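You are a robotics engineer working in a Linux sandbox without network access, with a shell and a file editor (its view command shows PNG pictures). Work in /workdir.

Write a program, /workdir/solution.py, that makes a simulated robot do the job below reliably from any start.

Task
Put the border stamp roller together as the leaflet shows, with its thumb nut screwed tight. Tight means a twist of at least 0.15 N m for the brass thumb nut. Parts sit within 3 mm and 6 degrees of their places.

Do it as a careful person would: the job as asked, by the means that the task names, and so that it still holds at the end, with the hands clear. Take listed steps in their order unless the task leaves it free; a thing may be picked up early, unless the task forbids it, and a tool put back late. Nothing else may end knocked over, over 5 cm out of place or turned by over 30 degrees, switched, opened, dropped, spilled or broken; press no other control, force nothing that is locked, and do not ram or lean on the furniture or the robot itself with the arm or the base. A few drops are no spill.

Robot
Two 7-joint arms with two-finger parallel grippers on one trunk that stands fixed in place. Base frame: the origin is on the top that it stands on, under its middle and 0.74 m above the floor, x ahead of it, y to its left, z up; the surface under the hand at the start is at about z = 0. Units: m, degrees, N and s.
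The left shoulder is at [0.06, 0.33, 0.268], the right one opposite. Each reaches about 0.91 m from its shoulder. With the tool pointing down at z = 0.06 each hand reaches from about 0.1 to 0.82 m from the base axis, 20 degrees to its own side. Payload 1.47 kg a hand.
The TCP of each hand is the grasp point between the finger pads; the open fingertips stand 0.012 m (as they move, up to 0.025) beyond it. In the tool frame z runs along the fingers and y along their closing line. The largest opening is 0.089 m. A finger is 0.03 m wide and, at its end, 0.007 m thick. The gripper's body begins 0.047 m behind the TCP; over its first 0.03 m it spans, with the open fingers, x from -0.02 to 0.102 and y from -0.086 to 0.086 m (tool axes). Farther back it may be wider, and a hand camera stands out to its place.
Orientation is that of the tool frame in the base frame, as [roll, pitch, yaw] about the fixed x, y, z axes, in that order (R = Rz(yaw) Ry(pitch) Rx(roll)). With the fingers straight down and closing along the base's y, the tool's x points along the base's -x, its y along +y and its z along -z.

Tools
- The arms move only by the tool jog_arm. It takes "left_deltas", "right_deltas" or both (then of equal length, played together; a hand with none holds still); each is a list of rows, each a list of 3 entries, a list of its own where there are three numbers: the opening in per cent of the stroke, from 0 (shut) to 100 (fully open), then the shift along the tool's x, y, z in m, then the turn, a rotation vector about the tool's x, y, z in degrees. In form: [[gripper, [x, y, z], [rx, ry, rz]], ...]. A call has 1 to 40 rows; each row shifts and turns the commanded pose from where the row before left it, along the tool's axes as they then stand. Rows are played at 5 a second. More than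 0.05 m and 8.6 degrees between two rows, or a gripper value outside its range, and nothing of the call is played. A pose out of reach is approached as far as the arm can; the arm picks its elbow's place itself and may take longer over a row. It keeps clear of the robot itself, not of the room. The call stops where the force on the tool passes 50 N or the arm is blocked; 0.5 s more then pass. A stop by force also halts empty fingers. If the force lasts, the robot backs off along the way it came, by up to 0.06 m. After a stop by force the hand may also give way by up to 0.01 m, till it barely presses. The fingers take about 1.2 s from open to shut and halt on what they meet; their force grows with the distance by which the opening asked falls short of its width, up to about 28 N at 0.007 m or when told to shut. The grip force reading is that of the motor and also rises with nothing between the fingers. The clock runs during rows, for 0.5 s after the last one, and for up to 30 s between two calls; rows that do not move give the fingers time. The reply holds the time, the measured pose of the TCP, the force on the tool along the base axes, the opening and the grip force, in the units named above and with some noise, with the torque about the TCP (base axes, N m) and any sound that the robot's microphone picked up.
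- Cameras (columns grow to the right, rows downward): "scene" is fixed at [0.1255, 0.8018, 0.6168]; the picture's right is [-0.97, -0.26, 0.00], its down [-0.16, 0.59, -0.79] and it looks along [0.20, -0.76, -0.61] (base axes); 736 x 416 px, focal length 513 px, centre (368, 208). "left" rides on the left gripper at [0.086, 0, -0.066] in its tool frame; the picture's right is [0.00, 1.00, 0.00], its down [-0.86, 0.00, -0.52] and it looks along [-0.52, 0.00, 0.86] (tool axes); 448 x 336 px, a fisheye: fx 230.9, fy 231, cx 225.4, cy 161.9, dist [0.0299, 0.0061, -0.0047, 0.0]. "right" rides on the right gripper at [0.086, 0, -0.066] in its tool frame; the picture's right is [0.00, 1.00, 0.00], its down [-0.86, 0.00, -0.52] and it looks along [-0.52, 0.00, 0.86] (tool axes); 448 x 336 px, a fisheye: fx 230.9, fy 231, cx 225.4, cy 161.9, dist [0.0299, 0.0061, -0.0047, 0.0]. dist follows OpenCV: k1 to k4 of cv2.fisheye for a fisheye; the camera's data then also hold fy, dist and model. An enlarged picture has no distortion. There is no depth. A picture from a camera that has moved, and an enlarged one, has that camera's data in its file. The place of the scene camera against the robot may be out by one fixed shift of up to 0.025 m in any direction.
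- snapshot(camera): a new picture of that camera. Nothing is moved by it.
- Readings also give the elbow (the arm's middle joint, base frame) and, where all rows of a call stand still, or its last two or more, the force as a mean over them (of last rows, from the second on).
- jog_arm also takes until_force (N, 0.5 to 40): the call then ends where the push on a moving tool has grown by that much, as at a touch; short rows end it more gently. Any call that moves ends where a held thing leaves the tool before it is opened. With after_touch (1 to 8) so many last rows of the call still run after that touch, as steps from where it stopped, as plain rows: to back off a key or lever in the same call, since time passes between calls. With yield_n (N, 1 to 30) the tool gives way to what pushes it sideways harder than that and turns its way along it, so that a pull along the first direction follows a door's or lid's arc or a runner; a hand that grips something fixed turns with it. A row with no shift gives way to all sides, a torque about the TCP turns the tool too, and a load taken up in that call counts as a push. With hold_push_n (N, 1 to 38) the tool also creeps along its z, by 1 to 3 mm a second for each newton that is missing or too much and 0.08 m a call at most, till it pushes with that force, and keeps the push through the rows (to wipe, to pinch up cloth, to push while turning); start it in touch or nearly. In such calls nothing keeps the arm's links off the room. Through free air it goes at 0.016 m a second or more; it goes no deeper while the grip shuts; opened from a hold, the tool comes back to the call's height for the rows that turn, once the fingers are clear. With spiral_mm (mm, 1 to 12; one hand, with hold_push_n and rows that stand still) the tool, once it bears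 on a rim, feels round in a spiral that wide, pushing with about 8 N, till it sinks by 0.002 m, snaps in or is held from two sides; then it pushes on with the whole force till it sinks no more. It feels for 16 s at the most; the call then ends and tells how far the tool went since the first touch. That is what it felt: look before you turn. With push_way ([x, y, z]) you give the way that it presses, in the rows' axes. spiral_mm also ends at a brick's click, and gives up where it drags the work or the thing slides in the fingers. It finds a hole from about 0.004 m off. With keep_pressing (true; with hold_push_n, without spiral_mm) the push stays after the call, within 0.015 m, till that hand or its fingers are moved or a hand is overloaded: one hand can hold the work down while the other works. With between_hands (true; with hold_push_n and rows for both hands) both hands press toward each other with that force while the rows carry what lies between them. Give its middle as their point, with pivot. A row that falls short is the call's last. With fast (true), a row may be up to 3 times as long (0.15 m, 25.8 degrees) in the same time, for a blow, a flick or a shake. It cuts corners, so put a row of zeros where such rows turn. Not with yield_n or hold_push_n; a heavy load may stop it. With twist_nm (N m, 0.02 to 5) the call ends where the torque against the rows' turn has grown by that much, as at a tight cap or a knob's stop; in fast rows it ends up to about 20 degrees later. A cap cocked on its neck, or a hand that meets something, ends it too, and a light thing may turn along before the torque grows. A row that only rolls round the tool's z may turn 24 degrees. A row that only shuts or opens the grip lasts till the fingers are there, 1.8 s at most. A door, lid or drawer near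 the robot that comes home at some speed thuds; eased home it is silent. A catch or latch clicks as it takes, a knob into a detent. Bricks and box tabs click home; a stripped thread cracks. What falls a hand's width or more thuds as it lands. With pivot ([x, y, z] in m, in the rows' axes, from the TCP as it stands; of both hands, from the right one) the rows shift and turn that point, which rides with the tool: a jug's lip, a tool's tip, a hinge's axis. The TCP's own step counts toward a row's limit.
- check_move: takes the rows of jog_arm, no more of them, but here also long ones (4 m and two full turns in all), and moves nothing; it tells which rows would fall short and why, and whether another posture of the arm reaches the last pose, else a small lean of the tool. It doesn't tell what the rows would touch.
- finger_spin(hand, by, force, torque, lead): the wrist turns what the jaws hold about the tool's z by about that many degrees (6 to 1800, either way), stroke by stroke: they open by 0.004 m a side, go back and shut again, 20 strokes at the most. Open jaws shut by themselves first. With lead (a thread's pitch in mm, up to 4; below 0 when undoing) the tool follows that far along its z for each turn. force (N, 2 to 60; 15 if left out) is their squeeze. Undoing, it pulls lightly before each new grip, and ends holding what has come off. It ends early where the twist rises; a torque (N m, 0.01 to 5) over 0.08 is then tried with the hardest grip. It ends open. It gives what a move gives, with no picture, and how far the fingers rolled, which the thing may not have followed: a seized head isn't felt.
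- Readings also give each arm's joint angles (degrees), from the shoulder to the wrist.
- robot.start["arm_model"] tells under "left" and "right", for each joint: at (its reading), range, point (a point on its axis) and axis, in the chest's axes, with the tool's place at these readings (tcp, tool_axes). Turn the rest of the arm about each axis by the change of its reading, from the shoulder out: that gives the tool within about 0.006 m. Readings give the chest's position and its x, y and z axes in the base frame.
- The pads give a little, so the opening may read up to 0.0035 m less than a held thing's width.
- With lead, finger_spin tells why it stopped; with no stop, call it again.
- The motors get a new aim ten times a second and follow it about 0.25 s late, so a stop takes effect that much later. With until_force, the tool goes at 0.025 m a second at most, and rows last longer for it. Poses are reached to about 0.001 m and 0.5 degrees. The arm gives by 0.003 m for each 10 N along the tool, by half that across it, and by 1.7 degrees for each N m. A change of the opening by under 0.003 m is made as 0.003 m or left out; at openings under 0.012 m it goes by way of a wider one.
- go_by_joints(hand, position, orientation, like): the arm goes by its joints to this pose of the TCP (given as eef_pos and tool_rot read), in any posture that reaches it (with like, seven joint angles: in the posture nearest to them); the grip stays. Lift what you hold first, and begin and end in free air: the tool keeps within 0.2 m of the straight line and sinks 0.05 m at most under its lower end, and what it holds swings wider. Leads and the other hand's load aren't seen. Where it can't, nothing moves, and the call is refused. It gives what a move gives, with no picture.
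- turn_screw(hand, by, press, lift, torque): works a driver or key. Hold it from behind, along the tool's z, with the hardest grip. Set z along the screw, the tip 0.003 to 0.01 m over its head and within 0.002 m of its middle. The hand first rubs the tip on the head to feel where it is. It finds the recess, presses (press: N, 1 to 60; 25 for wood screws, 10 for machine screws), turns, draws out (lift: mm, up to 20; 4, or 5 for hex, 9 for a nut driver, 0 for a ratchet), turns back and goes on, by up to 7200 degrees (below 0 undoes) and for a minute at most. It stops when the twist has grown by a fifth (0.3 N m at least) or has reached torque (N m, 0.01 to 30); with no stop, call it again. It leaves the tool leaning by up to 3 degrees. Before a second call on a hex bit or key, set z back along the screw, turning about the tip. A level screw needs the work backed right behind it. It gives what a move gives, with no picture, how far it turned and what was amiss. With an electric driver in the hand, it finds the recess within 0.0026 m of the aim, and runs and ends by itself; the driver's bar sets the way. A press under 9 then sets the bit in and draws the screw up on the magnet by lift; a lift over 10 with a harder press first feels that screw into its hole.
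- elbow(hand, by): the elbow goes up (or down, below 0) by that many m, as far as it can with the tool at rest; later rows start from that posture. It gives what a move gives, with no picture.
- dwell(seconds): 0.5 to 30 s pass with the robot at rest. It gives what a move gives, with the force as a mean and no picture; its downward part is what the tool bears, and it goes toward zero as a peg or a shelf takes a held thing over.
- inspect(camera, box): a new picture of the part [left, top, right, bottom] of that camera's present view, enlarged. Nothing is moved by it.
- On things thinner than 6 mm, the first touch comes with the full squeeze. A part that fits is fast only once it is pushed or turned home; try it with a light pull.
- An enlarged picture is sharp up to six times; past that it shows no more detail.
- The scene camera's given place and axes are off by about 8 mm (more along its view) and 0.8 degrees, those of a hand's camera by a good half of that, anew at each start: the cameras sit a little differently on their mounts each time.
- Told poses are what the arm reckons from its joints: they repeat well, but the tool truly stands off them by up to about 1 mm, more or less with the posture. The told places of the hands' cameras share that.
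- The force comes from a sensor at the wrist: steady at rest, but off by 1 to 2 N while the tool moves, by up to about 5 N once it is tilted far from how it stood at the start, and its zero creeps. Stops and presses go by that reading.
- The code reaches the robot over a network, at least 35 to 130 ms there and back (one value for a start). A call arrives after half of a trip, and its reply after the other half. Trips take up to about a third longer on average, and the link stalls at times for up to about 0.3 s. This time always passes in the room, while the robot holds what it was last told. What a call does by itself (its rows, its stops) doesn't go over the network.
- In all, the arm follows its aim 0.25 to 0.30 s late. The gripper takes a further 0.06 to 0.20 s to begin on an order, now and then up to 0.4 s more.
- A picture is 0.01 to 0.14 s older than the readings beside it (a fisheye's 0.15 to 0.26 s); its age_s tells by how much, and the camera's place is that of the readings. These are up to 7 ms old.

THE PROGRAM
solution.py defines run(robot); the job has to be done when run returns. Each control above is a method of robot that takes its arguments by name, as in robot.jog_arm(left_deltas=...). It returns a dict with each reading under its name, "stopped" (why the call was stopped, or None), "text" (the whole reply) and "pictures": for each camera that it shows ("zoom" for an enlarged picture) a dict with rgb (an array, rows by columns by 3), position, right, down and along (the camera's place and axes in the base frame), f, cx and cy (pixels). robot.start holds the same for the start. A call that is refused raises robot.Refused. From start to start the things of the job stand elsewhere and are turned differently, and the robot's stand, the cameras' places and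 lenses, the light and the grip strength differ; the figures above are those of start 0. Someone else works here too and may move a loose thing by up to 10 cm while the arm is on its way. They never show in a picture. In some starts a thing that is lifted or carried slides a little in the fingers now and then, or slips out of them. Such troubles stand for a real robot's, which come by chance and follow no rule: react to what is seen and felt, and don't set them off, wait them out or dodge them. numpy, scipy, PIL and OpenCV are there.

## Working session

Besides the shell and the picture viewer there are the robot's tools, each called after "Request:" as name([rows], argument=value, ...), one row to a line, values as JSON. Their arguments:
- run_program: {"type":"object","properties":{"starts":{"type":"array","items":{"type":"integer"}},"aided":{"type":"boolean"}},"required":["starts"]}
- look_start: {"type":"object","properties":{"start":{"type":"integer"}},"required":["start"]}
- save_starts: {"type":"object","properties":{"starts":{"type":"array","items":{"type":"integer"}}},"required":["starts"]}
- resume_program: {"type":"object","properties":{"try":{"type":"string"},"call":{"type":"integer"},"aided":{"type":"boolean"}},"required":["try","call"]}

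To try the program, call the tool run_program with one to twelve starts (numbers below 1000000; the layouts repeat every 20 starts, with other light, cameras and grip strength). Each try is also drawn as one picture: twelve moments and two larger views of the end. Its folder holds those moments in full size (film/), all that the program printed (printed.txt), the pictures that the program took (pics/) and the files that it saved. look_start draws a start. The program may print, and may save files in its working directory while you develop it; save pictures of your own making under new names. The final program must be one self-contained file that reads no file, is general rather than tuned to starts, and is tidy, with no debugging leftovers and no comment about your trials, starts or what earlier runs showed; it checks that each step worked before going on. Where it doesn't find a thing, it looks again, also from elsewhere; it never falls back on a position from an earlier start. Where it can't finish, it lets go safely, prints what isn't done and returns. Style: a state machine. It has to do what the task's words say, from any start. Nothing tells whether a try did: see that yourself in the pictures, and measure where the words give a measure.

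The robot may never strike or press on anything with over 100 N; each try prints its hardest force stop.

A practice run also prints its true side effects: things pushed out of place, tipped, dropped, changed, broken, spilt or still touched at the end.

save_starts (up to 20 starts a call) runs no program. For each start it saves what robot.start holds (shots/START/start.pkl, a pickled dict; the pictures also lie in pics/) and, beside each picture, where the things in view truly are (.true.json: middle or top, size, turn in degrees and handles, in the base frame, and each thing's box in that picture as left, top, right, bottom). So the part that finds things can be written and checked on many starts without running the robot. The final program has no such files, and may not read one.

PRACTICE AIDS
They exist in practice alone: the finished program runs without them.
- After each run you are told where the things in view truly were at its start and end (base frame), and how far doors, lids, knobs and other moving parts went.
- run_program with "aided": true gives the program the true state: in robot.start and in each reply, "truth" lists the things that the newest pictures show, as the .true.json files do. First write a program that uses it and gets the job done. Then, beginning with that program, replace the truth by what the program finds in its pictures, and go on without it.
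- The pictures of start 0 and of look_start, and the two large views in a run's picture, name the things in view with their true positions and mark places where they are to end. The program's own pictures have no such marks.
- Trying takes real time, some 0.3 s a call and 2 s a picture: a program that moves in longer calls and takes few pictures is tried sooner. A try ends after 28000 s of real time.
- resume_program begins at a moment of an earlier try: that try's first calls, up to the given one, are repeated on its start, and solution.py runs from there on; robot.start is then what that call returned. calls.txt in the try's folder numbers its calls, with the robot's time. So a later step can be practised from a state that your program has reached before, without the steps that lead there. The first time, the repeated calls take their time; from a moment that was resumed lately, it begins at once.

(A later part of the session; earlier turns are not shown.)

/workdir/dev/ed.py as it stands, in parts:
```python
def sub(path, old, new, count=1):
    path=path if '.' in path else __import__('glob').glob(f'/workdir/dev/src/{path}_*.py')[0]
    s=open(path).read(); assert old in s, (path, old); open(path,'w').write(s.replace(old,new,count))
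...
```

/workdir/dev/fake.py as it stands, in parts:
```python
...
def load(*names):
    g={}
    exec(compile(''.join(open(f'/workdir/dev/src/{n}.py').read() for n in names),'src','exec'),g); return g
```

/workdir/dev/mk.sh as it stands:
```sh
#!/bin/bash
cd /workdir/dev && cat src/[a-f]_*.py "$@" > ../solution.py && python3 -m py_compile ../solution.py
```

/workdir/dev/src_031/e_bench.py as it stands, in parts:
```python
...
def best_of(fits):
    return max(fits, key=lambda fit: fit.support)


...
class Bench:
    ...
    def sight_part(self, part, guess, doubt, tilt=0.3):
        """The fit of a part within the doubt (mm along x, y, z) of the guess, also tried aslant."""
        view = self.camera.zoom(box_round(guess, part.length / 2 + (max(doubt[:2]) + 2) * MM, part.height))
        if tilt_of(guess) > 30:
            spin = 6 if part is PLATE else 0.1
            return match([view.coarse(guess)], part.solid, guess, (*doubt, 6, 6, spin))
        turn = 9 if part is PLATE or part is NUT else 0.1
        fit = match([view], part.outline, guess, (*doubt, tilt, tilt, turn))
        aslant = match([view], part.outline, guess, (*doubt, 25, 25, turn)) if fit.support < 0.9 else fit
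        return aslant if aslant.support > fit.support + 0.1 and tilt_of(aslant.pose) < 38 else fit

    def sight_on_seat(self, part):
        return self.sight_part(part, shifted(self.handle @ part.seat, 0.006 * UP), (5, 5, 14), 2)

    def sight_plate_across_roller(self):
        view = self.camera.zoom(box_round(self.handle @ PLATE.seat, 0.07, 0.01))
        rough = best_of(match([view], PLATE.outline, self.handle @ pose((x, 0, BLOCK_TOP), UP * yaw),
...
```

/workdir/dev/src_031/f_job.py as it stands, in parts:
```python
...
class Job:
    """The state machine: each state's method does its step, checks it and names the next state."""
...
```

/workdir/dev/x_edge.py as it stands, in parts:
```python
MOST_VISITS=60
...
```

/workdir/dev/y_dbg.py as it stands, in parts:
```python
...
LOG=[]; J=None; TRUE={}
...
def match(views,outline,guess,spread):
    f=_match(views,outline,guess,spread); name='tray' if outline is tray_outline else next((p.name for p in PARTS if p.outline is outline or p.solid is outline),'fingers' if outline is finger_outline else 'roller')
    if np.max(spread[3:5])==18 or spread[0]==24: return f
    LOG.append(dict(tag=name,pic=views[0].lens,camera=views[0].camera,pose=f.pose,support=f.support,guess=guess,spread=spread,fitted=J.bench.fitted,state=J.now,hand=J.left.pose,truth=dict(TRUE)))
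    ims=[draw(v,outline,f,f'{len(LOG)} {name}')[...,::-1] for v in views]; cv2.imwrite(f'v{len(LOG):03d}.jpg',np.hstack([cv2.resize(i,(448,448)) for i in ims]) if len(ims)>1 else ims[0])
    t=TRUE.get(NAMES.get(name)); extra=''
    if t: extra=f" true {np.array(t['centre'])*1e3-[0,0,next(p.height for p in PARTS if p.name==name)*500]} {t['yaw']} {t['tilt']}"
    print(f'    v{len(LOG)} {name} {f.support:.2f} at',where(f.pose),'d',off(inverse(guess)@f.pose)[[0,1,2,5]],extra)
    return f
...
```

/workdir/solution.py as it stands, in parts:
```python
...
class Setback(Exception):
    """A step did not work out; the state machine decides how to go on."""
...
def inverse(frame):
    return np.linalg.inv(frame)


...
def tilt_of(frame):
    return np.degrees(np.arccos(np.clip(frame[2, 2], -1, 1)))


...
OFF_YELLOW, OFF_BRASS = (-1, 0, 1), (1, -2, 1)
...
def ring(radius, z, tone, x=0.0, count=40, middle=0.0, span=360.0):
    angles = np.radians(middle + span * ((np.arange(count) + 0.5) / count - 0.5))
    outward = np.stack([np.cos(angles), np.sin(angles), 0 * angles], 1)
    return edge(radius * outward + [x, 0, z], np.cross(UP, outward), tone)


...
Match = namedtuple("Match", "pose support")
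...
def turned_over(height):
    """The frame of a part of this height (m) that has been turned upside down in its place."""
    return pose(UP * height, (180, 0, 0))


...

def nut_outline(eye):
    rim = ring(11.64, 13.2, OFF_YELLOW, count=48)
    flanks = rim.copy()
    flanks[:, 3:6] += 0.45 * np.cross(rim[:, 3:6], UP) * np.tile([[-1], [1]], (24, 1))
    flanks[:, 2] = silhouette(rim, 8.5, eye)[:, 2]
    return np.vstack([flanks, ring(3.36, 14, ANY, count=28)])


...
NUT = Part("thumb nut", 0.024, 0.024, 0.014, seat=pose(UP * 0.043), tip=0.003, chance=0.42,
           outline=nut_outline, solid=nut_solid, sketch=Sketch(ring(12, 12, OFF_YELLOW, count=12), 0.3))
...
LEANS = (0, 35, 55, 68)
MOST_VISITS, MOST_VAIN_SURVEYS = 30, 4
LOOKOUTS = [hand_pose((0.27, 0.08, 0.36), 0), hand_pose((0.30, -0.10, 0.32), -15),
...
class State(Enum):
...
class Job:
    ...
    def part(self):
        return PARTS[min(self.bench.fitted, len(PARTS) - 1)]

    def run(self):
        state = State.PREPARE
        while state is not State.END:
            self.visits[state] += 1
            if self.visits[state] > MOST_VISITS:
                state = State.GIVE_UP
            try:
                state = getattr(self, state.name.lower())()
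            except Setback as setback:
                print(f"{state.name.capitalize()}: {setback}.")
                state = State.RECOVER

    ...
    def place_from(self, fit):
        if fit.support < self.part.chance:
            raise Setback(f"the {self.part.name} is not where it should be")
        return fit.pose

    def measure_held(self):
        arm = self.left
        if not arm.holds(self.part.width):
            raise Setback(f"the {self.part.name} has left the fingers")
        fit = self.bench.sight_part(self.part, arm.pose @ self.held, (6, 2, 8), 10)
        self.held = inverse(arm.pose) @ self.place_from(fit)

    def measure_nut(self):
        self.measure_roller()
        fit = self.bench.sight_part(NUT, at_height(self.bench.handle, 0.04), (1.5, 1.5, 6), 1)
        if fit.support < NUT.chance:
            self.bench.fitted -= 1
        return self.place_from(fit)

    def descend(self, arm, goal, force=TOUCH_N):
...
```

```bash
cd /workdir/dev; python3 - <<'E'
from ed import *
sub('d','''def nut_outline(eye):
    rim = ring(11.64, 13.2, OFF_YELLOW, count=48)
''','''def nut_outline(eye, collar_up=False):
    rim = ring(11.64, 9.2 if collar_up else 13.2, OFF_YELLOW, count=48)
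''')
sub('e','''        """The fit of a part within the doubt (mm along x, y, z) of the guess, also tried aslant."""''',
'''        """The fit of a part within the doubt (mm along x, y, z) of the guess, also aslant or upturned."""''')
sub('e','''        aslant = match([view], part.outline, guess, (*doubt, 25, 25, turn)) if fit.support < 0.9 else fit
        return aslant if aslant.support > fit.support + 0.1 and tilt_of(aslant.pose) < 38 else fit
''','''        aslant = match([view], part.outline, guess, (*doubt, 25, 25, turn)) if fit.support < 0.9 else fit
        if aslant.support > fit.support + 0.1 and tilt_of(aslant.pose) < 38:
            fit = aslant
        if part is NUT and fit.support < 0.7:
            upturned = match([view], partial(nut_outline, collar_up=True), guess, (*doubt, tilt, tilt, turn))
            return best_of([fit, Match(upturned.pose @ turned_over(NUT.height), upturned.support)])
        return fit
''')
sub('f','''        self.held = inverse(arm.pose) @ self.place_from(fit)

''','''        self.held = inverse(arm.pose) @ self.place_from(fit)
        if tilt_of(fit.pose) > 90:
            self.fits_left = 0
            raise Setback(f"the {self.part.name} is upside down in the fingers")

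''')
sub('f','''        if fit.support < NUT.chance:
            self.bench.fitted -= 1
        return self.place_from(fit)
''','''        if fit.support < NUT.chance or tilt_of(fit.pose) > 90:
            self.bench.fitted -= 1
            raise Setback("the thumb nut does not sit on its stud")
        return fit.pose
''')
sub('f','MOST_VISITS, MOST_VAIN_SURVEYS = 30, 4','MOST_VISITS, MOST_SCREWINGS, MOST_VAIN_SURVEYS = 30, 6, 4')
sub('f','if self.visits[state] > MOST_VISITS:','if self.visits[state] > (MOST_SCREWINGS if state is State.SCREW else MOST_VISITS):')
sub('y' if False else 'f','State.GIVE_UP\n            try','State.GIVE_UP\n            try')
E
sed -i "s/if p.outline is outline or p.solid is outline)/if p.outline is outline or p.solid is outline or getattr(outline,'func',0) is p.outline)/" y_dbg.py; awk 'length>110' src/*; grep -n "def sight_part" -A18 src/e_bench.py; cat x_edge.py; sed -n 1,40p ../runs/034_start107/calls.txt | head -0; awk '$2>1519 && $2<1535' ../runs/034_start107/calls.txt;  awk '$2>1900 && $2<1930' ../runs/034_start107/calls.txt; ls ../runs/028_start9 | head -5; tail -30 ../runs/029_start89/solution.py
```

```text
143:    def sight_part(self, part, guess, doubt, tilt=0.3):
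144-        """The fit of a part within the doubt (mm along x, y, z) of the guess, also aslant or upturned."""
145-        view = self.camera.zoom(box_round(guess, part.length / 2 + (max(doubt[:2]) + 2) * MM, part.height))
146-        if tilt_of(guess) > 30:
147-            spin = 6 if part is PLATE else 0.1
148-            return match([view.coarse(guess)], part.solid, guess, (*doubt, 6, 6, spin))
149-        turn = 9 if part is PLATE or part is NUT else 0.1
150-        fit = match([view], part.outline, guess, (*doubt, tilt, tilt, turn))
151-        aslant = match([view], part.outline, guess, (*doubt, 25, 25, turn)) if fit.support < 0.9 else fit
152-        if aslant.support > fit.support + 0.1 and tilt_of(aslant.pose) < 38:
153-            fit = aslant
154-        if part is NUT and fit.support < 0.7:
155-            upturned = match([view], partial(nut_outline, collar_up=True), guess, (*doubt, tilt, tilt, turn))
156-            return best_of([fit, Match(upturned.pose @ turned_over(NUT.height), upturned.support)])
157-        return fit
158-
159-    def sight_on_seat(self, part):
160-        return self.sight_part(part, shifted(self.handle @ part.seat, 0.006 * UP), (5, 5, 14), 2)
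161-

MOST_VISITS=60
_rng=None; _n={}
def rng(self):
    global _rng
    if _rng is None: _rng=np.random.default_rng(int(abs(self.bench.handle[0,3])*1e7))
    return _rng
def testing(self): return not _n.get(self.part.name)
_grip_on=grip_on
def grip_on(part,place,heading,offset=0.0):
    g=_grip_on(part,place,heading,offset)
    if testing(J) and J.now=='fetch':
        tip=pose((0,0,tip_reach(span_of(part,place,heading)))); g=shifted(g@tip@pose(turn=(0,-15,0))@inverse(tip),UP*.001)
    return g
_grips=Job.grips
def grips(self,points):
    w=_grips(self,points); return w[(w[:,2]==self.part.length)&(abs(w[:,1])<.004)] if testing(self) and self.now=='fetch' else w
Job.grips=grips
_sfh=Job.state_for_held
def sfh(self):
    if not testing(self): return _sfh(self)
    part,arm,b,r=self.part,self.left,self.bench,rng(self); _n[part.name]=1; pts=np.vstack([b.obstacles(but=part),b.roller_points()]); w=self.span
    arm.rise(.11); mode=r.choice(['free','outer','inner','roller'],p=[.3,.2,.2,.3]); ways=[]
    for _ in range(1500):
        if mode in('free','roller'): p=np.array([r.uniform(.15,.42),r.uniform(-.2,.45),0]); h=r.uniform(0,360)
        else:
            t=b.trays[r.integers(2)]; a=r.integers(4)*90; half=(.09,.1)[a//90%2]; d=part.height/2+r.uniform(.004,.012)
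            p=apply(t@flat((0,0,0),a),(half+d if mode=='outer' else half-.006-d,r.uniform(-.05,.05),0)); h=yaw_of(t)+a+(0 if mode=='outer' else 180)+r.uniform(-10,10)
        hand=hand_pose(p+UP*max(.024,part.width/2+.008),h,68)
        others=np.vstack([[1,1,1],*[apply(b.loose[q.name],[[0,0,.02]]) for q in PARTS if q is not part and q.name in b.loose],*b.rests.values()])
        gr=gap_to_oblong(b.roller_points(),flat(p,h),-.01,.05,w/2+.012).min()
        if body_room(hand,pts)>-.012 and norm((others-p)[:,:2]).min()>.055 and gr>.004 and (mode!='roller' or gr<.015) and (mode in('outer','inner') or gap_to_oblong(pts,flat(p,h),-.01,.02,w/2+.01).min()>0) and apply(inverse(self.cell.leaflet_foot),p)[0]<-.05: ways.append(hand)
        if len(ways)>=16: break
    ways+=[hand_pose(b.free_place(True)+UP*.03,h,l) for h in range(0,360,30) for l in (68,55)]
    k=arm.visit([[at_height(h,.11),h] for h in ways],[0]*(len(ways)-24)+[20,40]*12)
    arm.approach(at_height(arm.pose,.012),.002,until_force=3); arm.set_fingers(w+.012); self.cell.call('dwell',seconds=.6)
    self.held=None; arm.move(arm.pose@pose((0,0,-.045)),.008); arm.rise(.12)
    raise Setback(f'TEST DROP {part.name} {mode}')
Job.state_for_held=sfh
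Job.hold=lambda self: State.END
_run=run
def run(robot):
    global _rng
    _rng=None; _n.clear(); _run(robot)
def print(*a):
    note(*a)
    if str(a[0]).startswith('Not done'): builtins.print(*a)
1287 1520.1 s dwell
1288 1520.1 s inspect
1289 1521.0 s jog_arm
1290 1522.0 s jog_arm
1291 1523.6 s dwell
1292 1524.3 s jog_arm
1293 1525.9 s jog_arm
1294 1527.1 s go_by_joints
1295 1528.2 s go_by_joints
1296 1529.2 s go_by_joints
1297 1530.2 s go_by_joints
1298 1531.4 s dwell
1299 1531.5 s snapshot
1300 1534.1 s inspect
1301 1534.3 s inspect
1302 1534.4 s inspect
1303 1534.6 s inspect
1304 1534.8 s inspect
1365 1900.4 s jog_arm
1366 1901.5 s jog_arm
1367 1902.9 s jog_arm
1368 1904.5 s dwell
1369 1905.3 s jog_arm
1370 1906.5 s jog_arm
1371 1908.6 s jog_arm
1372 1910.1 s go_by_joints
1373 1911.1 s go_by_joints
1374 1912.2 s go_by_joints
1375 1913.2 s go_by_joints
1376 1914.5 s go_by_joints
1377 1916.2 s go_by_joints
1378 1917.6 s go_by_joints
1379 1918.8 s go_by_joints
1380 1919.9 s go_by_joints
1381 1921.5 s jog_arm
1382 1922.7 s go_by_joints
1383 1923.8 s go_by_joints
1384 1924.8 s go_by_joints
1385 1925.8 s go_by_joints
1386 1926.9 s dwell
1387 1927.0 s snapshot
1388 1929.4 s inspect
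calls.txt
film
film.png
pics
printed.txt
def run(robot):
    s=robot.start
    for k in s:
        if k.startswith(('left_e','left_j','left_t','right_j')): print(k,s[k])
    print(robot.check_move(left_deltas=[[36,[-0.012,0,0.046],[0,0,0]]])['text'][:600])
    r=robot.jog_arm(left_deltas=[[36,[-0.0012,0,0.0046],[0,0,0]]]*10); print(r['text'][:900])
    robot.snapshot(camera='scene')
```

Request:
save_starts(starts=[107])

```text
shots/107: start.pkl, pics/000_scene.true.json, pics/000_right.true.json, pics/000_left.true.json
```

```bash
cd /workdir/dev; cat > x_resume.py <<'E'

def run(robot):
    global J
    now=robot.start
    class R:
        start=pickle.load(open(f'/workdir/shots/{START}/start.pkl','rb'))
        def __getattr__(s,k): return getattr(robot,k)
    LOG.clear(); TRUE.clear(); J=Job(R()); J.cell.readings.update(now); J.bench.fitted=FITTED
    J.now='prepare'
    for a in (J.left,J.right): a.aim=a.pose
    try: J.run()
    finally: pickle.dump(LOG,open('log.pkl','wb'))
E
echo "START,FITTED=107,5" > /tmp/p.py; ./mk.sh y_dbg.py x_resume.py /tmp/p.py
```

```text
(no output)
```

Request:
resume_program(try="034_start107", call=1380, aided=true)

```text
start 107: the program ran to its end; ended at 2281 s after 168 calls; force stops 0; side effects: none; picture: runs/036_start107/film.png
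truly, at the start (base frame, m): roller handle middle [0.228, 0.053, 0.025], turned 25.0 degrees; pink stamp wheel middle [0.354, 0.273, 0.012], turned -100.0 degrees; black spacer middle [0.264, -0.136, 0.017], turned -89.0 degrees; teal stamp wheel middle [0.281, 0.331, 0.011], turned -100.0 degrees; steel side plate middle [0.345, -0.17, 0.016], turned -89.0 degrees; brass thumb nut middle [0.265, -0.206, 0.013], turned -89.0 degrees; roller leaflet middle [0.547, 0.112, 0.133], turned -91.0 degrees; roller fittings tray middle [0.3, -0.17, 0.009], turned -89.0 degrees; stamp wheel tray middle [0.317, 0.305, 0.008], turned -100.0 degrees
truly, at the end (base frame, m): roller handle middle [0.297, 0.078, 0.025], turned -54.0 degrees; pink stamp wheel middle [0.249, 0.143, 0.01], turned -97.0 degrees; teal stamp wheel middle [0.249, 0.143, 0.027], turned -140.0 degrees; steel side plate middle [0.265, 0.122, 0.035], turned 126.0 degrees; brass thumb nut middle [0.249, 0.143, 0.044], turned -87.0 degrees; roller leaflet middle [0.547, 0.112, 0.133], turned -91.0 degrees; roller fittings tray middle [0.3, -0.17, 0.009], turned -89.0 degrees; stamp wheel tray middle [0.317, 0.305, 0.008], turned -100.0 degrees
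Screw: the thumb nut does not sit on its stud.
The roller is together and its thumb nut is tight.
```

```bash
cd /workdir/runs/036_start107; grep -v " tray " dbg.txt | grep -v "^    v.*roller" | cut -c1-170 | head -90
```

```text
[1920] PREPARE fitted=5
    v1 fingers 0.99 at [273.2  76.3 354.9 179.9 179.8] d [-3.6 -3.2  4.6 -0.1] 
    v2 fingers 0.97 at [273.1  76.4 354.8 179.9 179.7] d [ 0.   0.   0.1 -0. ] 
[1928] SURVEY fitted=5
[1931] HOLD fitted=5
      [1963] right jog_arm 13 {'until_force': 6.0} [338.1  22.8  28.9 -53.8  20. ] F [-1.1 -0.4  0.7] Tz 0.01 w 50.5  
      [1964] right jog_arm 1 {} [337.3  22.2  28.9 -53.8  20. ] F [-1.  -0.4  1. ] Tz 0.01 w 26.0  
[1964] SCREW fitted=5
    v9 thumb nut 0.51 at [249.1 143.9  33.9 -52.    0.2] d [ 0.2  0.3 -6.1  1.5]  true [249. 142.  37.] 136.0 180
    v10 thumb nut 0.54 at [249.  143.9  33.9 -52.3   0.9] d [ 0.1  0.3 -6.1  1.2]  true [249. 142.  37.] 136.0 180
    v11 thumb nut 0.83 at [249.2 143.8  37.8 -51.9   0.2] d [ 0.3  0.3 -2.2  1.5]  true [249. 142.  37.] 136.0 180
Screw: the thumb nut does not sit on its stud.
[1965] RECOVER fitted=4
[1984] SURVEY fitted=4
    v15 thumb nut 0.48 at [254.6 147.5   8.2   5.5   0. ] d [ 2.6 -0.5  0.2  5.5]  true [249. 142.  37.] 136.0 180
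    v16 thumb nut 0.60 at [253.2 147.1   9.8   4.7   6.1] d [ 1.2 -0.9  1.8  4.8]  true [249. 142.  37.] 136.0 180
    v17 thumb nut 0.44 at [254.6 148.    9.1   3.    0. ] d [ 2.6 -0.   1.1  3. ]  true [249. 142.  37.] 136.0 180
    v18 thumb nut 0.43 at [248.2 142.6  42.  -55.    0.1] d [ 0.5 -0.8 -7.7 -1.2]  true [249. 142.  37.] 136.0 180
    v19 thumb nut 0.67 at [249.5 143.7  42.8 -51.9   7.6] d [ 0.4  0.9 -6.9  1.9]  true [249. 142.  37.] 136.0 180
    v20 thumb nut 0.83 at [248.7 143.   39.6 -52.4   0.1] d [  0.5  -0.2 -10.1   1.4]  true [249. 142.  37.] 136.0 180
[1991] FETCH fitted=4
    v21 thumb nut 0.55 at [247.8 143.   50.7 -52.5 176.6] d [-0.5  0.6  2.9 -0. ]  true [249. 142.  37.] 136.0 180
      [2006] left jog_arm 5 {'until_force': 4.0} [255.2 141.3  63.9  -7.3  15.1] F [ 0.6  0.2 -0.3] Tz -0.04 w 38.7 stopped in row 5 (left hand): the force on the tool ch
      [2008] left jog_arm 1 {} [255.2 141.3  64.8  -7.3  15.1] F [ 0.5  0.5 -1. ] Tz -0.04 w 24.0  
[2010] SET_DOWN fitted=4
      [2029] left jog_arm 37 {'until_force': 4.0} [200.4  19.1  34.1  89.9  68.1] F [-0.2  0.5 -1.7] Tz -0.15 w 24.0 stopped in row 30 (left hand): the force on the tool 
[2032] SURVEY fitted=4
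    v25 thumb nut 0.82 at [201.6  22.6   1.4  -7.7   0. ] d [ 1.6 -1.4 -6.6 -7.7]  true [202.  22.   0.] 135.0 0
    v26 thumb nut 0.83 at [201.6  22.5   1.6  -7.6   0.8] d [ 1.6 -1.5 -6.4 -7.6]  true [202.  22.   0.] 135.0 0
[2040] FETCH fitted=4
    v27 thumb nut 0.94 at [202.3  22.3  -0.2  -8.    0. ] d [ 0.8 -0.2 -1.6 -0.3]  true [202.  22.   0.] 135.0 0
      [2056] left jog_arm 13 {'until_force': 4.0} [202.6  22.3  28.1 -37.7   0.2] F [ 0.3  0.7 -1. ] Tz -0.06 w 39.5  
      [2058] left jog_arm 1 {} [201.6  22.1  28.2 -37.7   0.2] F [ 0.   0.6 -1.1] Tz -0.06 w 23.5  
[2061] FIT fitted=4
    v29 thumb nut 0.81 at [248.1 143.4  59.4 -54.    0.2] d [ 0.4  1.1  0.6 -0.7]  true [248. 142.  59.] -62.0 0
    v30 thumb nut 0.81 at [248.1 143.4  59.4 -54.    0.2] d [ 0.4  1.1  0.6 -0.7]  true [248. 142.  59.] -62.0 0
    held [ -0.5   0.  -28.2  -0.1   0.1   0. ]
      rel seat [ 0.1   0.25  7.83 -1.  ] aim err [ 0.12  0.09 -0.48]
      [2075] left jog_arm 10 {'until_force': 4.0} [248.7 143.   71.5 126.7   0.3] F [ 0.3  0.5 -0.7] Tz -0.05 w 23.5 stopped in row 10 (left hand): the force on the tool 
      rel seat [ 0.16  0.33 -0.37 -1.  ] aim err [0.22 0.09 0.63]
[2078] CHECK fitted=4
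    v31 thumb nut 0.83 at [248.6 143.2  43.9 -54.    0.2] d [ 0.3  0.2 -5.8 -1. ]  true [248. 142.  43.] -62.0 0
    v32 thumb nut 0.83 at [248.5 143.3  43.9 -54.    0.2] d [ 0.3  0.2 -5.7 -1. ]  true [248. 142.  43.] -62.0 0
The thumb nut is on.
[2080] HOLD fitted=5
      [2105] right jog_arm 12 {'until_force': 6.0} [338.   22.8  27.9 -53.5  20.2] F [-1.2 -0.8  1.2] Tz -0.01 w 50.5  
      [2106] right jog_arm 1 {} [337.8  22.6  28.8 -53.5  20.2] F [-1.3 -1.   3.1] Tz 0.05 w 26.0  
[2106] SCREW fitted=5
    v37 thumb nut 0.87 at [248.8 143.7  43.5 -53.9   0. ] d [-0.2 -0.2  3.5 -0.6]  true [248. 143.  43.] -61.0 0
    v38 thumb nut 0.87 at [248.8 143.7  43.5 -53.8   0.1] d [-0.2 -0.2  3.5 -0.6]  true [248. 143.  43.] -61.0 0
      [2110] left jog_arm 4 {'until_force': 4.0} [248.5 143.4  71.6 126.5   0.2] F [ 0.2  0.6 -1.1] Tz -0.07 w 37.5  
      [2171] left finger_spin 0 {'by': 900, 'lead': 1.0, 'torque': 0.22} [249.  143.8  69.7 126.3   1. ] F [ 0.2  0.2 -1. ] Tz -0.08 w 35.5  900.0
      [2231] left finger_spin 0 {'by': 900, 'lead': 1.0, 'torque': 0.22} [249.  143.8  68.1 125.3   1.1] F [-0.2  0.6 -1.4] Tz -0.08 w 35.5  900.0
      [2266] left finger_spin 0 {'by': 900, 'lead': 1.0, 'torque': 0.22} [249.6 143.4  67.3 161.5   1.5] F [ 0.3  0.6 -0.7] Tz -0.08 w 34.5 the twist at the wrist rose to
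      [2268] left jog_arm 1 {} [249.6 143.4  67.3 161.5   1.5] F [ 0.3  0.5 -0.7] Tz -0.08 w 22.5  
      [2269] left jog_arm 10 {'twist_nm': 0.22} [249.8 143.4  67.3 159.8   1.3] F [ 0.2  0.6 -1.4] Tz -0.16 w 22.5 stopped in row 3 (left hand): the torque grew by the am
    v40 thumb nut 0.82 at [249.1 144.   37.3 -49.5   0.1] d [-0.1 -0.3 -2.7  4.1]  true [249. 143.  37.] -87.0 0
    v41 thumb nut 0.83 at [249.  144.   37.4 -49.4   0.1] d [-0.1 -0.3 -2.6  4.1]  true [249. 143.  37.] -87.0 0
[2272] LEAVE fitted=5
The roller is together and its thumb nut is tight.
```

```bash
cd /workdir/dev; ./mk.sh y_dbg.py x_drop2.py
```

```text
(no output)
```

Request:
run_program(starts=[112,113,114,115,116,122,123,125], aided=true)

```text
start 112: the program ran to its end; ended at 1805 s after 1290 calls; force stops 0; side effects: none; picture: runs/037_start112/film.png
truly, at the start (base frame, m): roller handle middle [0.294, 0.172, 0.025], turned 100.0 degrees; pink stamp wheel middle [0.271, 0.378, 0.012], turned -93.0 degrees; black spacer middle [0.22, -0.075, 0.017], turned -94.0 degrees; teal stamp wheel middle [0.191, 0.427, 0.011], turned -93.0 degrees; steel side plate middle [0.297, -0.116, 0.016], turned -94.0 degrees; brass thumb nut middle [0.215, -0.145, 0.013], turned -94.0 degrees; roller leaflet middle [0.496, 0.071, 0.133], turned -86.0 degrees; roller fittings tray middle [0.252, -0.113, 0.009], turned -94.0 degrees; stamp wheel tray middle [0.23, 0.405, 0.008], turned -93.0 degrees
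truly, at the end (base frame, m): roller handle middle [0.286, 0.115, 0.025], turned -64.0 degrees; pink stamp wheel middle [0.252, 0.188, 0.01], turned 75.0 degrees; teal stamp wheel middle [0.252, 0.188, 0.027], turned 116.0 degrees; steel side plate middle [0.263, 0.165, 0.035], turned 116.0 degrees; brass thumb nut middle [0.251, 0.188, 0.044], turned 93.0 degrees; roller leaflet middle [0.496, 0.071, 0.133], turned -86.0 degrees; roller fittings tray middle [0.252, -0.111, 0.009], turned -95.0 degrees; stamp wheel tray middle [0.23, 0.405, 0.008], turned -93.0 degrees

start 113: the program ran to its end; ended at 1367 s after 989 calls; force stops 0; side effects: none; picture: runs/037_start113/film.png
truly, at the start (base frame, m): roller handle middle [0.254, 0.102, 0.025], turned 89.0 degrees; pink stamp wheel middle [0.313, 0.302, 0.012], turned -94.0 degrees; black spacer middle [0.276, -0.084, 0.017], turned -98.0 degrees; teal stamp wheel middle [0.234, 0.352, 0.011], turned -94.0 degrees; steel side plate middle [0.35, -0.13, 0.016], turned -98.0 degrees; brass thumb nut middle [0.266, -0.153, 0.013], turned -98.0 degrees; roller fittings tray middle [0.305, -0.124, 0.009], turned -98.0 degrees; roller leaflet middle [0.545, 0.062, 0.133], turned -92.0 degrees; stamp wheel tray middle [0.273, 0.329, 0.008], turned -94.0 degrees
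truly, at the end (base frame, m): roller handle middle [0.305, 0.098, 0.025], turned -51.0 degrees; pink stamp wheel middle [0.254, 0.161, 0.01], turned 128.0 degrees; teal stamp wheel middle [0.254, 0.161, 0.027], turned 85.0 degrees; steel side plate middle [0.27, 0.14, 0.035], turned -51.0 degrees; brass thumb nut middle [0.254, 0.161, 0.044], turned -136.0 degrees; roller leaflet middle [0.545, 0.062, 0.133], turned -92.0 degrees; roller fittings tray middle [0.305, -0.124, 0.009], turned -98.0 degrees; stamp wheel tray middle [0.273, 0.329, 0.008], turned -94.0 degrees

start 114: the program ran to its end; ended at 1498 s after 1122 calls; force stops 0; side effects: none; picture: runs/037_start114/film.png
truly, at the start (base frame, m): roller handle middle [0.34, 0.135, 0.025], turned -18.0 degrees; pink stamp wheel middle [0.344, 0.334, 0.012], turned -87.0 degrees; black spacer middle [0.304, -0.028, 0.017], turned -123.0 degrees; teal stamp wheel middle [0.26, 0.376, 0.011], turned -87.0 degrees; steel side plate middle [0.352, -0.101, 0.016], turned -123.0 degrees; brass thumb nut middle [0.266, -0.087, 0.013], turned -123.0 degrees; roller leaflet middle [0.603, 0.158, 0.133], turned -87.0 degrees; roller fittings tray middle [0.314, -0.076, 0.009], turned -123.0 degrees; stamp wheel tray middle [0.301, 0.357, 0.008], turned -87.0 degrees
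truly, at the end (base frame, m): roller handle middle [0.339, 0.116, 0.025], turned -39.0 degrees; pink stamp wheel middle [0.276, 0.168, 0.01], turned -61.0 degrees; teal stamp wheel middle [0.276, 0.168, 0.027], turned 75.0 degrees; steel side plate middle [0.297, 0.151, 0.035], turned -39.0 degrees; brass thumb nut middle [0.276, 0.168, 0.044], turned 100.0 degrees; roller fittings tray middle [0.316, -0.077, 0.009], turned -123.0 degrees; roller leaflet middle [0.603, 0.158, 0.133], turned -87.0 degrees; stamp wheel tray middle [0.301, 0.357, 0.008], turned -87.0 degrees

start 115: the program ran to its end; ended at 1336 s after 927 calls; force stops 0; side effects: none; picture: runs/037_start115/film.png
truly, at the start (base frame, m): roller handle middle [0.425, 0.056, 0.025], turned -83.0 degrees; pink stamp wheel middle [0.339, 0.274, 0.012], turned -79.0 degrees; black spacer middle [0.214, -0.09, 0.017], turned -76.0 degrees; teal stamp wheel middle [0.25, 0.303, 0.011], turned -79.0 degrees; steel side plate middle [0.301, -0.104, 0.016], turned -76.0 degrees; brass thumb nut middle [0.231, -0.158, 0.013], turned -76.0 degrees; roller fittings tray middle [0.257, -0.115, 0.009], turned -76.0 degrees; roller leaflet middle [0.569, 0.082, 0.133], turned -91.0 degrees; stamp wheel tray middle [0.293, 0.291, 0.008], turned -79.0 degrees
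truly, at the end (base frame, m): roller handle middle [0.387, 0.094, 0.025], turned -70.0 degrees; pink stamp wheel middle [0.36, 0.17, 0.01], turned 98.0 degrees; teal stamp wheel middle [0.36, 0.17, 0.027], turned -76.0 degrees; steel side plate middle [0.369, 0.146, 0.035], turned 110.0 degrees; brass thumb nut middle [0.36, 0.17, 0.044], turned 162.0 degrees; roller leaflet middle [0.569, 0.082, 0.133], turned -91.0 degrees; stamp wheel tray middle [0.293, 0.291, 0.008], turned -79.0 degrees; roller fittings tray middle [0.256, -0.119, 0.009], turned -78.0 degrees

start 116: the program ran to its end; ended at 1463 s after 1095 calls; force stops 0; side effects: none; picture: runs/037_start116/film.png
truly, at the start (base frame, m): roller handle middle [0.243, 0.077, 0.025], turned -15.0 degrees; pink stamp wheel middle [0.282, 0.282, 0.012], turned -93.0 degrees; black spacer middle [0.217, -0.094, 0.017], turned -120.0 degrees; teal stamp wheel middle [0.202, 0.331, 0.011], turned -93.0 degrees; steel side plate middle [0.269, -0.164, 0.016], turned -120.0 degrees; brass thumb nut middle [0.182, -0.155, 0.013], turned -120.0 degrees; roller leaflet middle [0.566, 0.037, 0.133], turned -90.0 degrees; roller fittings tray middle [0.23, -0.142, 0.009], turned -120.0 degrees; stamp wheel tray middle [0.241, 0.309, 0.008], turned -93.0 degrees
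truly, at the end (base frame, m): roller handle middle [0.312, 0.049, 0.025], turned -50.0 degrees; pink stamp wheel middle [0.26, 0.111, 0.01], turned -72.0 degrees; teal stamp wheel middle [0.26, 0.111, 0.027], turned -72.0 degrees; steel side plate middle [0.277, 0.091, 0.035], turned 130.0 degrees; brass thumb nut middle [0.26, 0.111, 0.044], turned -66.0 degrees; roller leaflet middle [0.566, 0.037, 0.133], turned -90.0 degrees; roller fittings tray middle [0.231, -0.141, 0.009], turned -120.0 degrees; stamp wheel tray middle [0.241, 0.309, 0.008], turned -93.0 degrees

start 122: the program ran to its end; ended at 1307 s after 900 calls; force stops 0; side effects: none; picture: runs/037_start122/film.png
truly, at the start (base frame, m): roller handle middle [0.27, 0.061, 0.025], turned 71.0 degrees; pink stamp wheel middle [0.293, 0.266, 0.012], turned -89.0 degrees; black spacer middle [0.194, -0.144, 0.017], turned -79.0 degrees; teal stamp wheel middle [0.21, 0.31, 0.011], turned -89.0 degrees; steel side plate middle [0.279, -0.164, 0.016], turned -79.0 degrees; brass thumb nut middle [0.207, -0.213, 0.013], turned -79.0 degrees; roller leaflet middle [0.487, 0.03, 0.133], turned -94.0 degrees; roller fittings tray middle [0.235, -0.172, 0.009], turned -79.0 degrees; stamp wheel tray middle [0.251, 0.29, 0.008], turned -89.0 degrees
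truly, at the end (base frame, m): roller handle middle [0.262, 0.051, 0.025], turned -62.0 degrees; pink stamp wheel middle [0.224, 0.123, 0.01], turned -44.0 degrees; teal stamp wheel middle [0.224, 0.123, 0.027], turned -63.0 degrees; steel side plate middle [0.236, 0.1, 0.035], turned -62.0 degrees; brass thumb nut middle [0.224, 0.123, 0.044], turned 103.0 degrees; roller leaflet middle [0.487, 0.03, 0.133], turned -94.0 degrees; roller fittings tray middle [0.235, -0.172, 0.009], turned -79.0 degrees; stamp wheel tray middle [0.251, 0.29, 0.008], turned -89.0 degrees

start 123: the program ran to its end; ended at 1643 s after 1137 calls; force stops 0; side effects: none; picture: runs/037_start123/film.png
truly, at the start (base frame, m): roller handle middle [0.183, 0.177, 0.025], turned -71.0 degrees; pink stamp wheel middle [0.31, 0.386, 0.012], turned -81.0 degrees; black spacer middle [0.203, -0.053, 0.017], turned -115.0 degrees; teal stamp wheel middle [0.222, 0.417, 0.011], turned -81.0 degrees; steel side plate middle [0.26, -0.118, 0.016], turned -115.0 degrees; brass thumb nut middle [0.173, -0.116, 0.013], turned -115.0 degrees; roller leaflet middle [0.474, 0.072, 0.133], turned -90.0 degrees; roller fittings tray middle [0.22, -0.099, 0.009], turned -115.0 degrees; stamp wheel tray middle [0.264, 0.404, 0.008], turned -81.0 degrees
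truly, at the end (base frame, m): roller handle middle [0.274, 0.115, 0.025], turned -64.0 degrees; pink stamp wheel middle [0.239, 0.188, 0.01], turned -44.0 degrees; teal stamp wheel middle [0.239, 0.188, 0.027], turned 3.0 degrees; steel side plate middle [0.25, 0.165, 0.035], turned -64.0 degrees; brass thumb nut middle [0.239, 0.188, 0.044], turned 142.0 degrees; roller leaflet middle [0.474, 0.072, 0.133], turned -90.0 degrees; roller fittings tray middle [0.22, -0.099, 0.009], turned -115.0 degrees; stamp wheel tray middle [0.264, 0.404, 0.008], turned -81.0 degrees

start 125: the program ran to its end; ended at 1286 s after 899 calls; force stops 0; side effects: none; picture: runs/037_start125/film.png
truly, at the start (base frame, m): roller handle middle [0.272, 0.074, 0.025], turned 10.0 degrees; pink stamp wheel middle [0.307, 0.282, 0.012], turned -80.0 degrees; black spacer middle [0.224, -0.218, 0.017], turned -68.0 degrees; teal stamp wheel middle [0.219, 0.312, 0.011], turned -80.0 degrees; steel side plate middle [0.312, -0.22, 0.016], turned -68.0 degrees; brass thumb nut middle [0.251, -0.283, 0.013], turned -68.0 degrees; roller leaflet middle [0.518, -0.059, 0.133], turned -89.0 degrees; roller fittings tray middle [0.27, -0.237, 0.009], turned -68.0 degrees; stamp wheel tray middle [0.262, 0.3, 0.008], turned -80.0 degrees
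truly, at the end (base frame, m): roller handle middle [0.292, 0.017, 0.025], turned -59.0 degrees; pink stamp wheel middle [0.25, 0.086, 0.01], turned 146.0 degrees; teal stamp wheel middle [0.25, 0.086, 0.027], turned -126.0 degrees; steel side plate middle [0.264, 0.064, 0.035], turned 121.0 degrees; brass thumb nut middle [0.25, 0.086, 0.044], turned -109.0 degrees; roller leaflet middle [0.518, -0.059, 0.133], turned -89.0 degrees; roller fittings tray middle [0.27, -0.238, 0.009], turned -68.0 degrees; stamp wheel tray middle [0.262, 0.3, 0.008], turned -80.0 degrees
```

```bash
cd /workdir/dev; cp -r src src_037; ./mk.sh; python3 lint.py; awk 'length>110' ../solution.py; rm -rf ../__pycache__; grep -n "truth\|open(\|pickle\|imwrite" ../solution.py; wc -l ../solution.py; md5sum ../solution.py
```

```text
unused local finger_outline {'eye'}
unused local wheel_outline {'eye'}
unused local plate_outline {'eye'}
unused def prepare
unused def survey
unused def arrange
unused def nudge
unused def fetch
unused def check
unused def screw
unused def leave
unused def recover
unused def give_up
stored, never loaded {'PREPARE', 'BORDER', 'SURVEY', 'NUDGE', '_', 'SCREW', 'GIVE_UP', 'CELL', 'HOLD', 'END', 'SEARCH', 'FETCH', 'CHECK', 'ARRANGE', 'RECOVER', 'LEAVE', 'FIT', 'SET_DOWN'}
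undefined set()
attr never read set()
attr unknown set()
1526 ../solution.py
29deeee002d275046b31d3c0d4a645bc  ../solution.py
```

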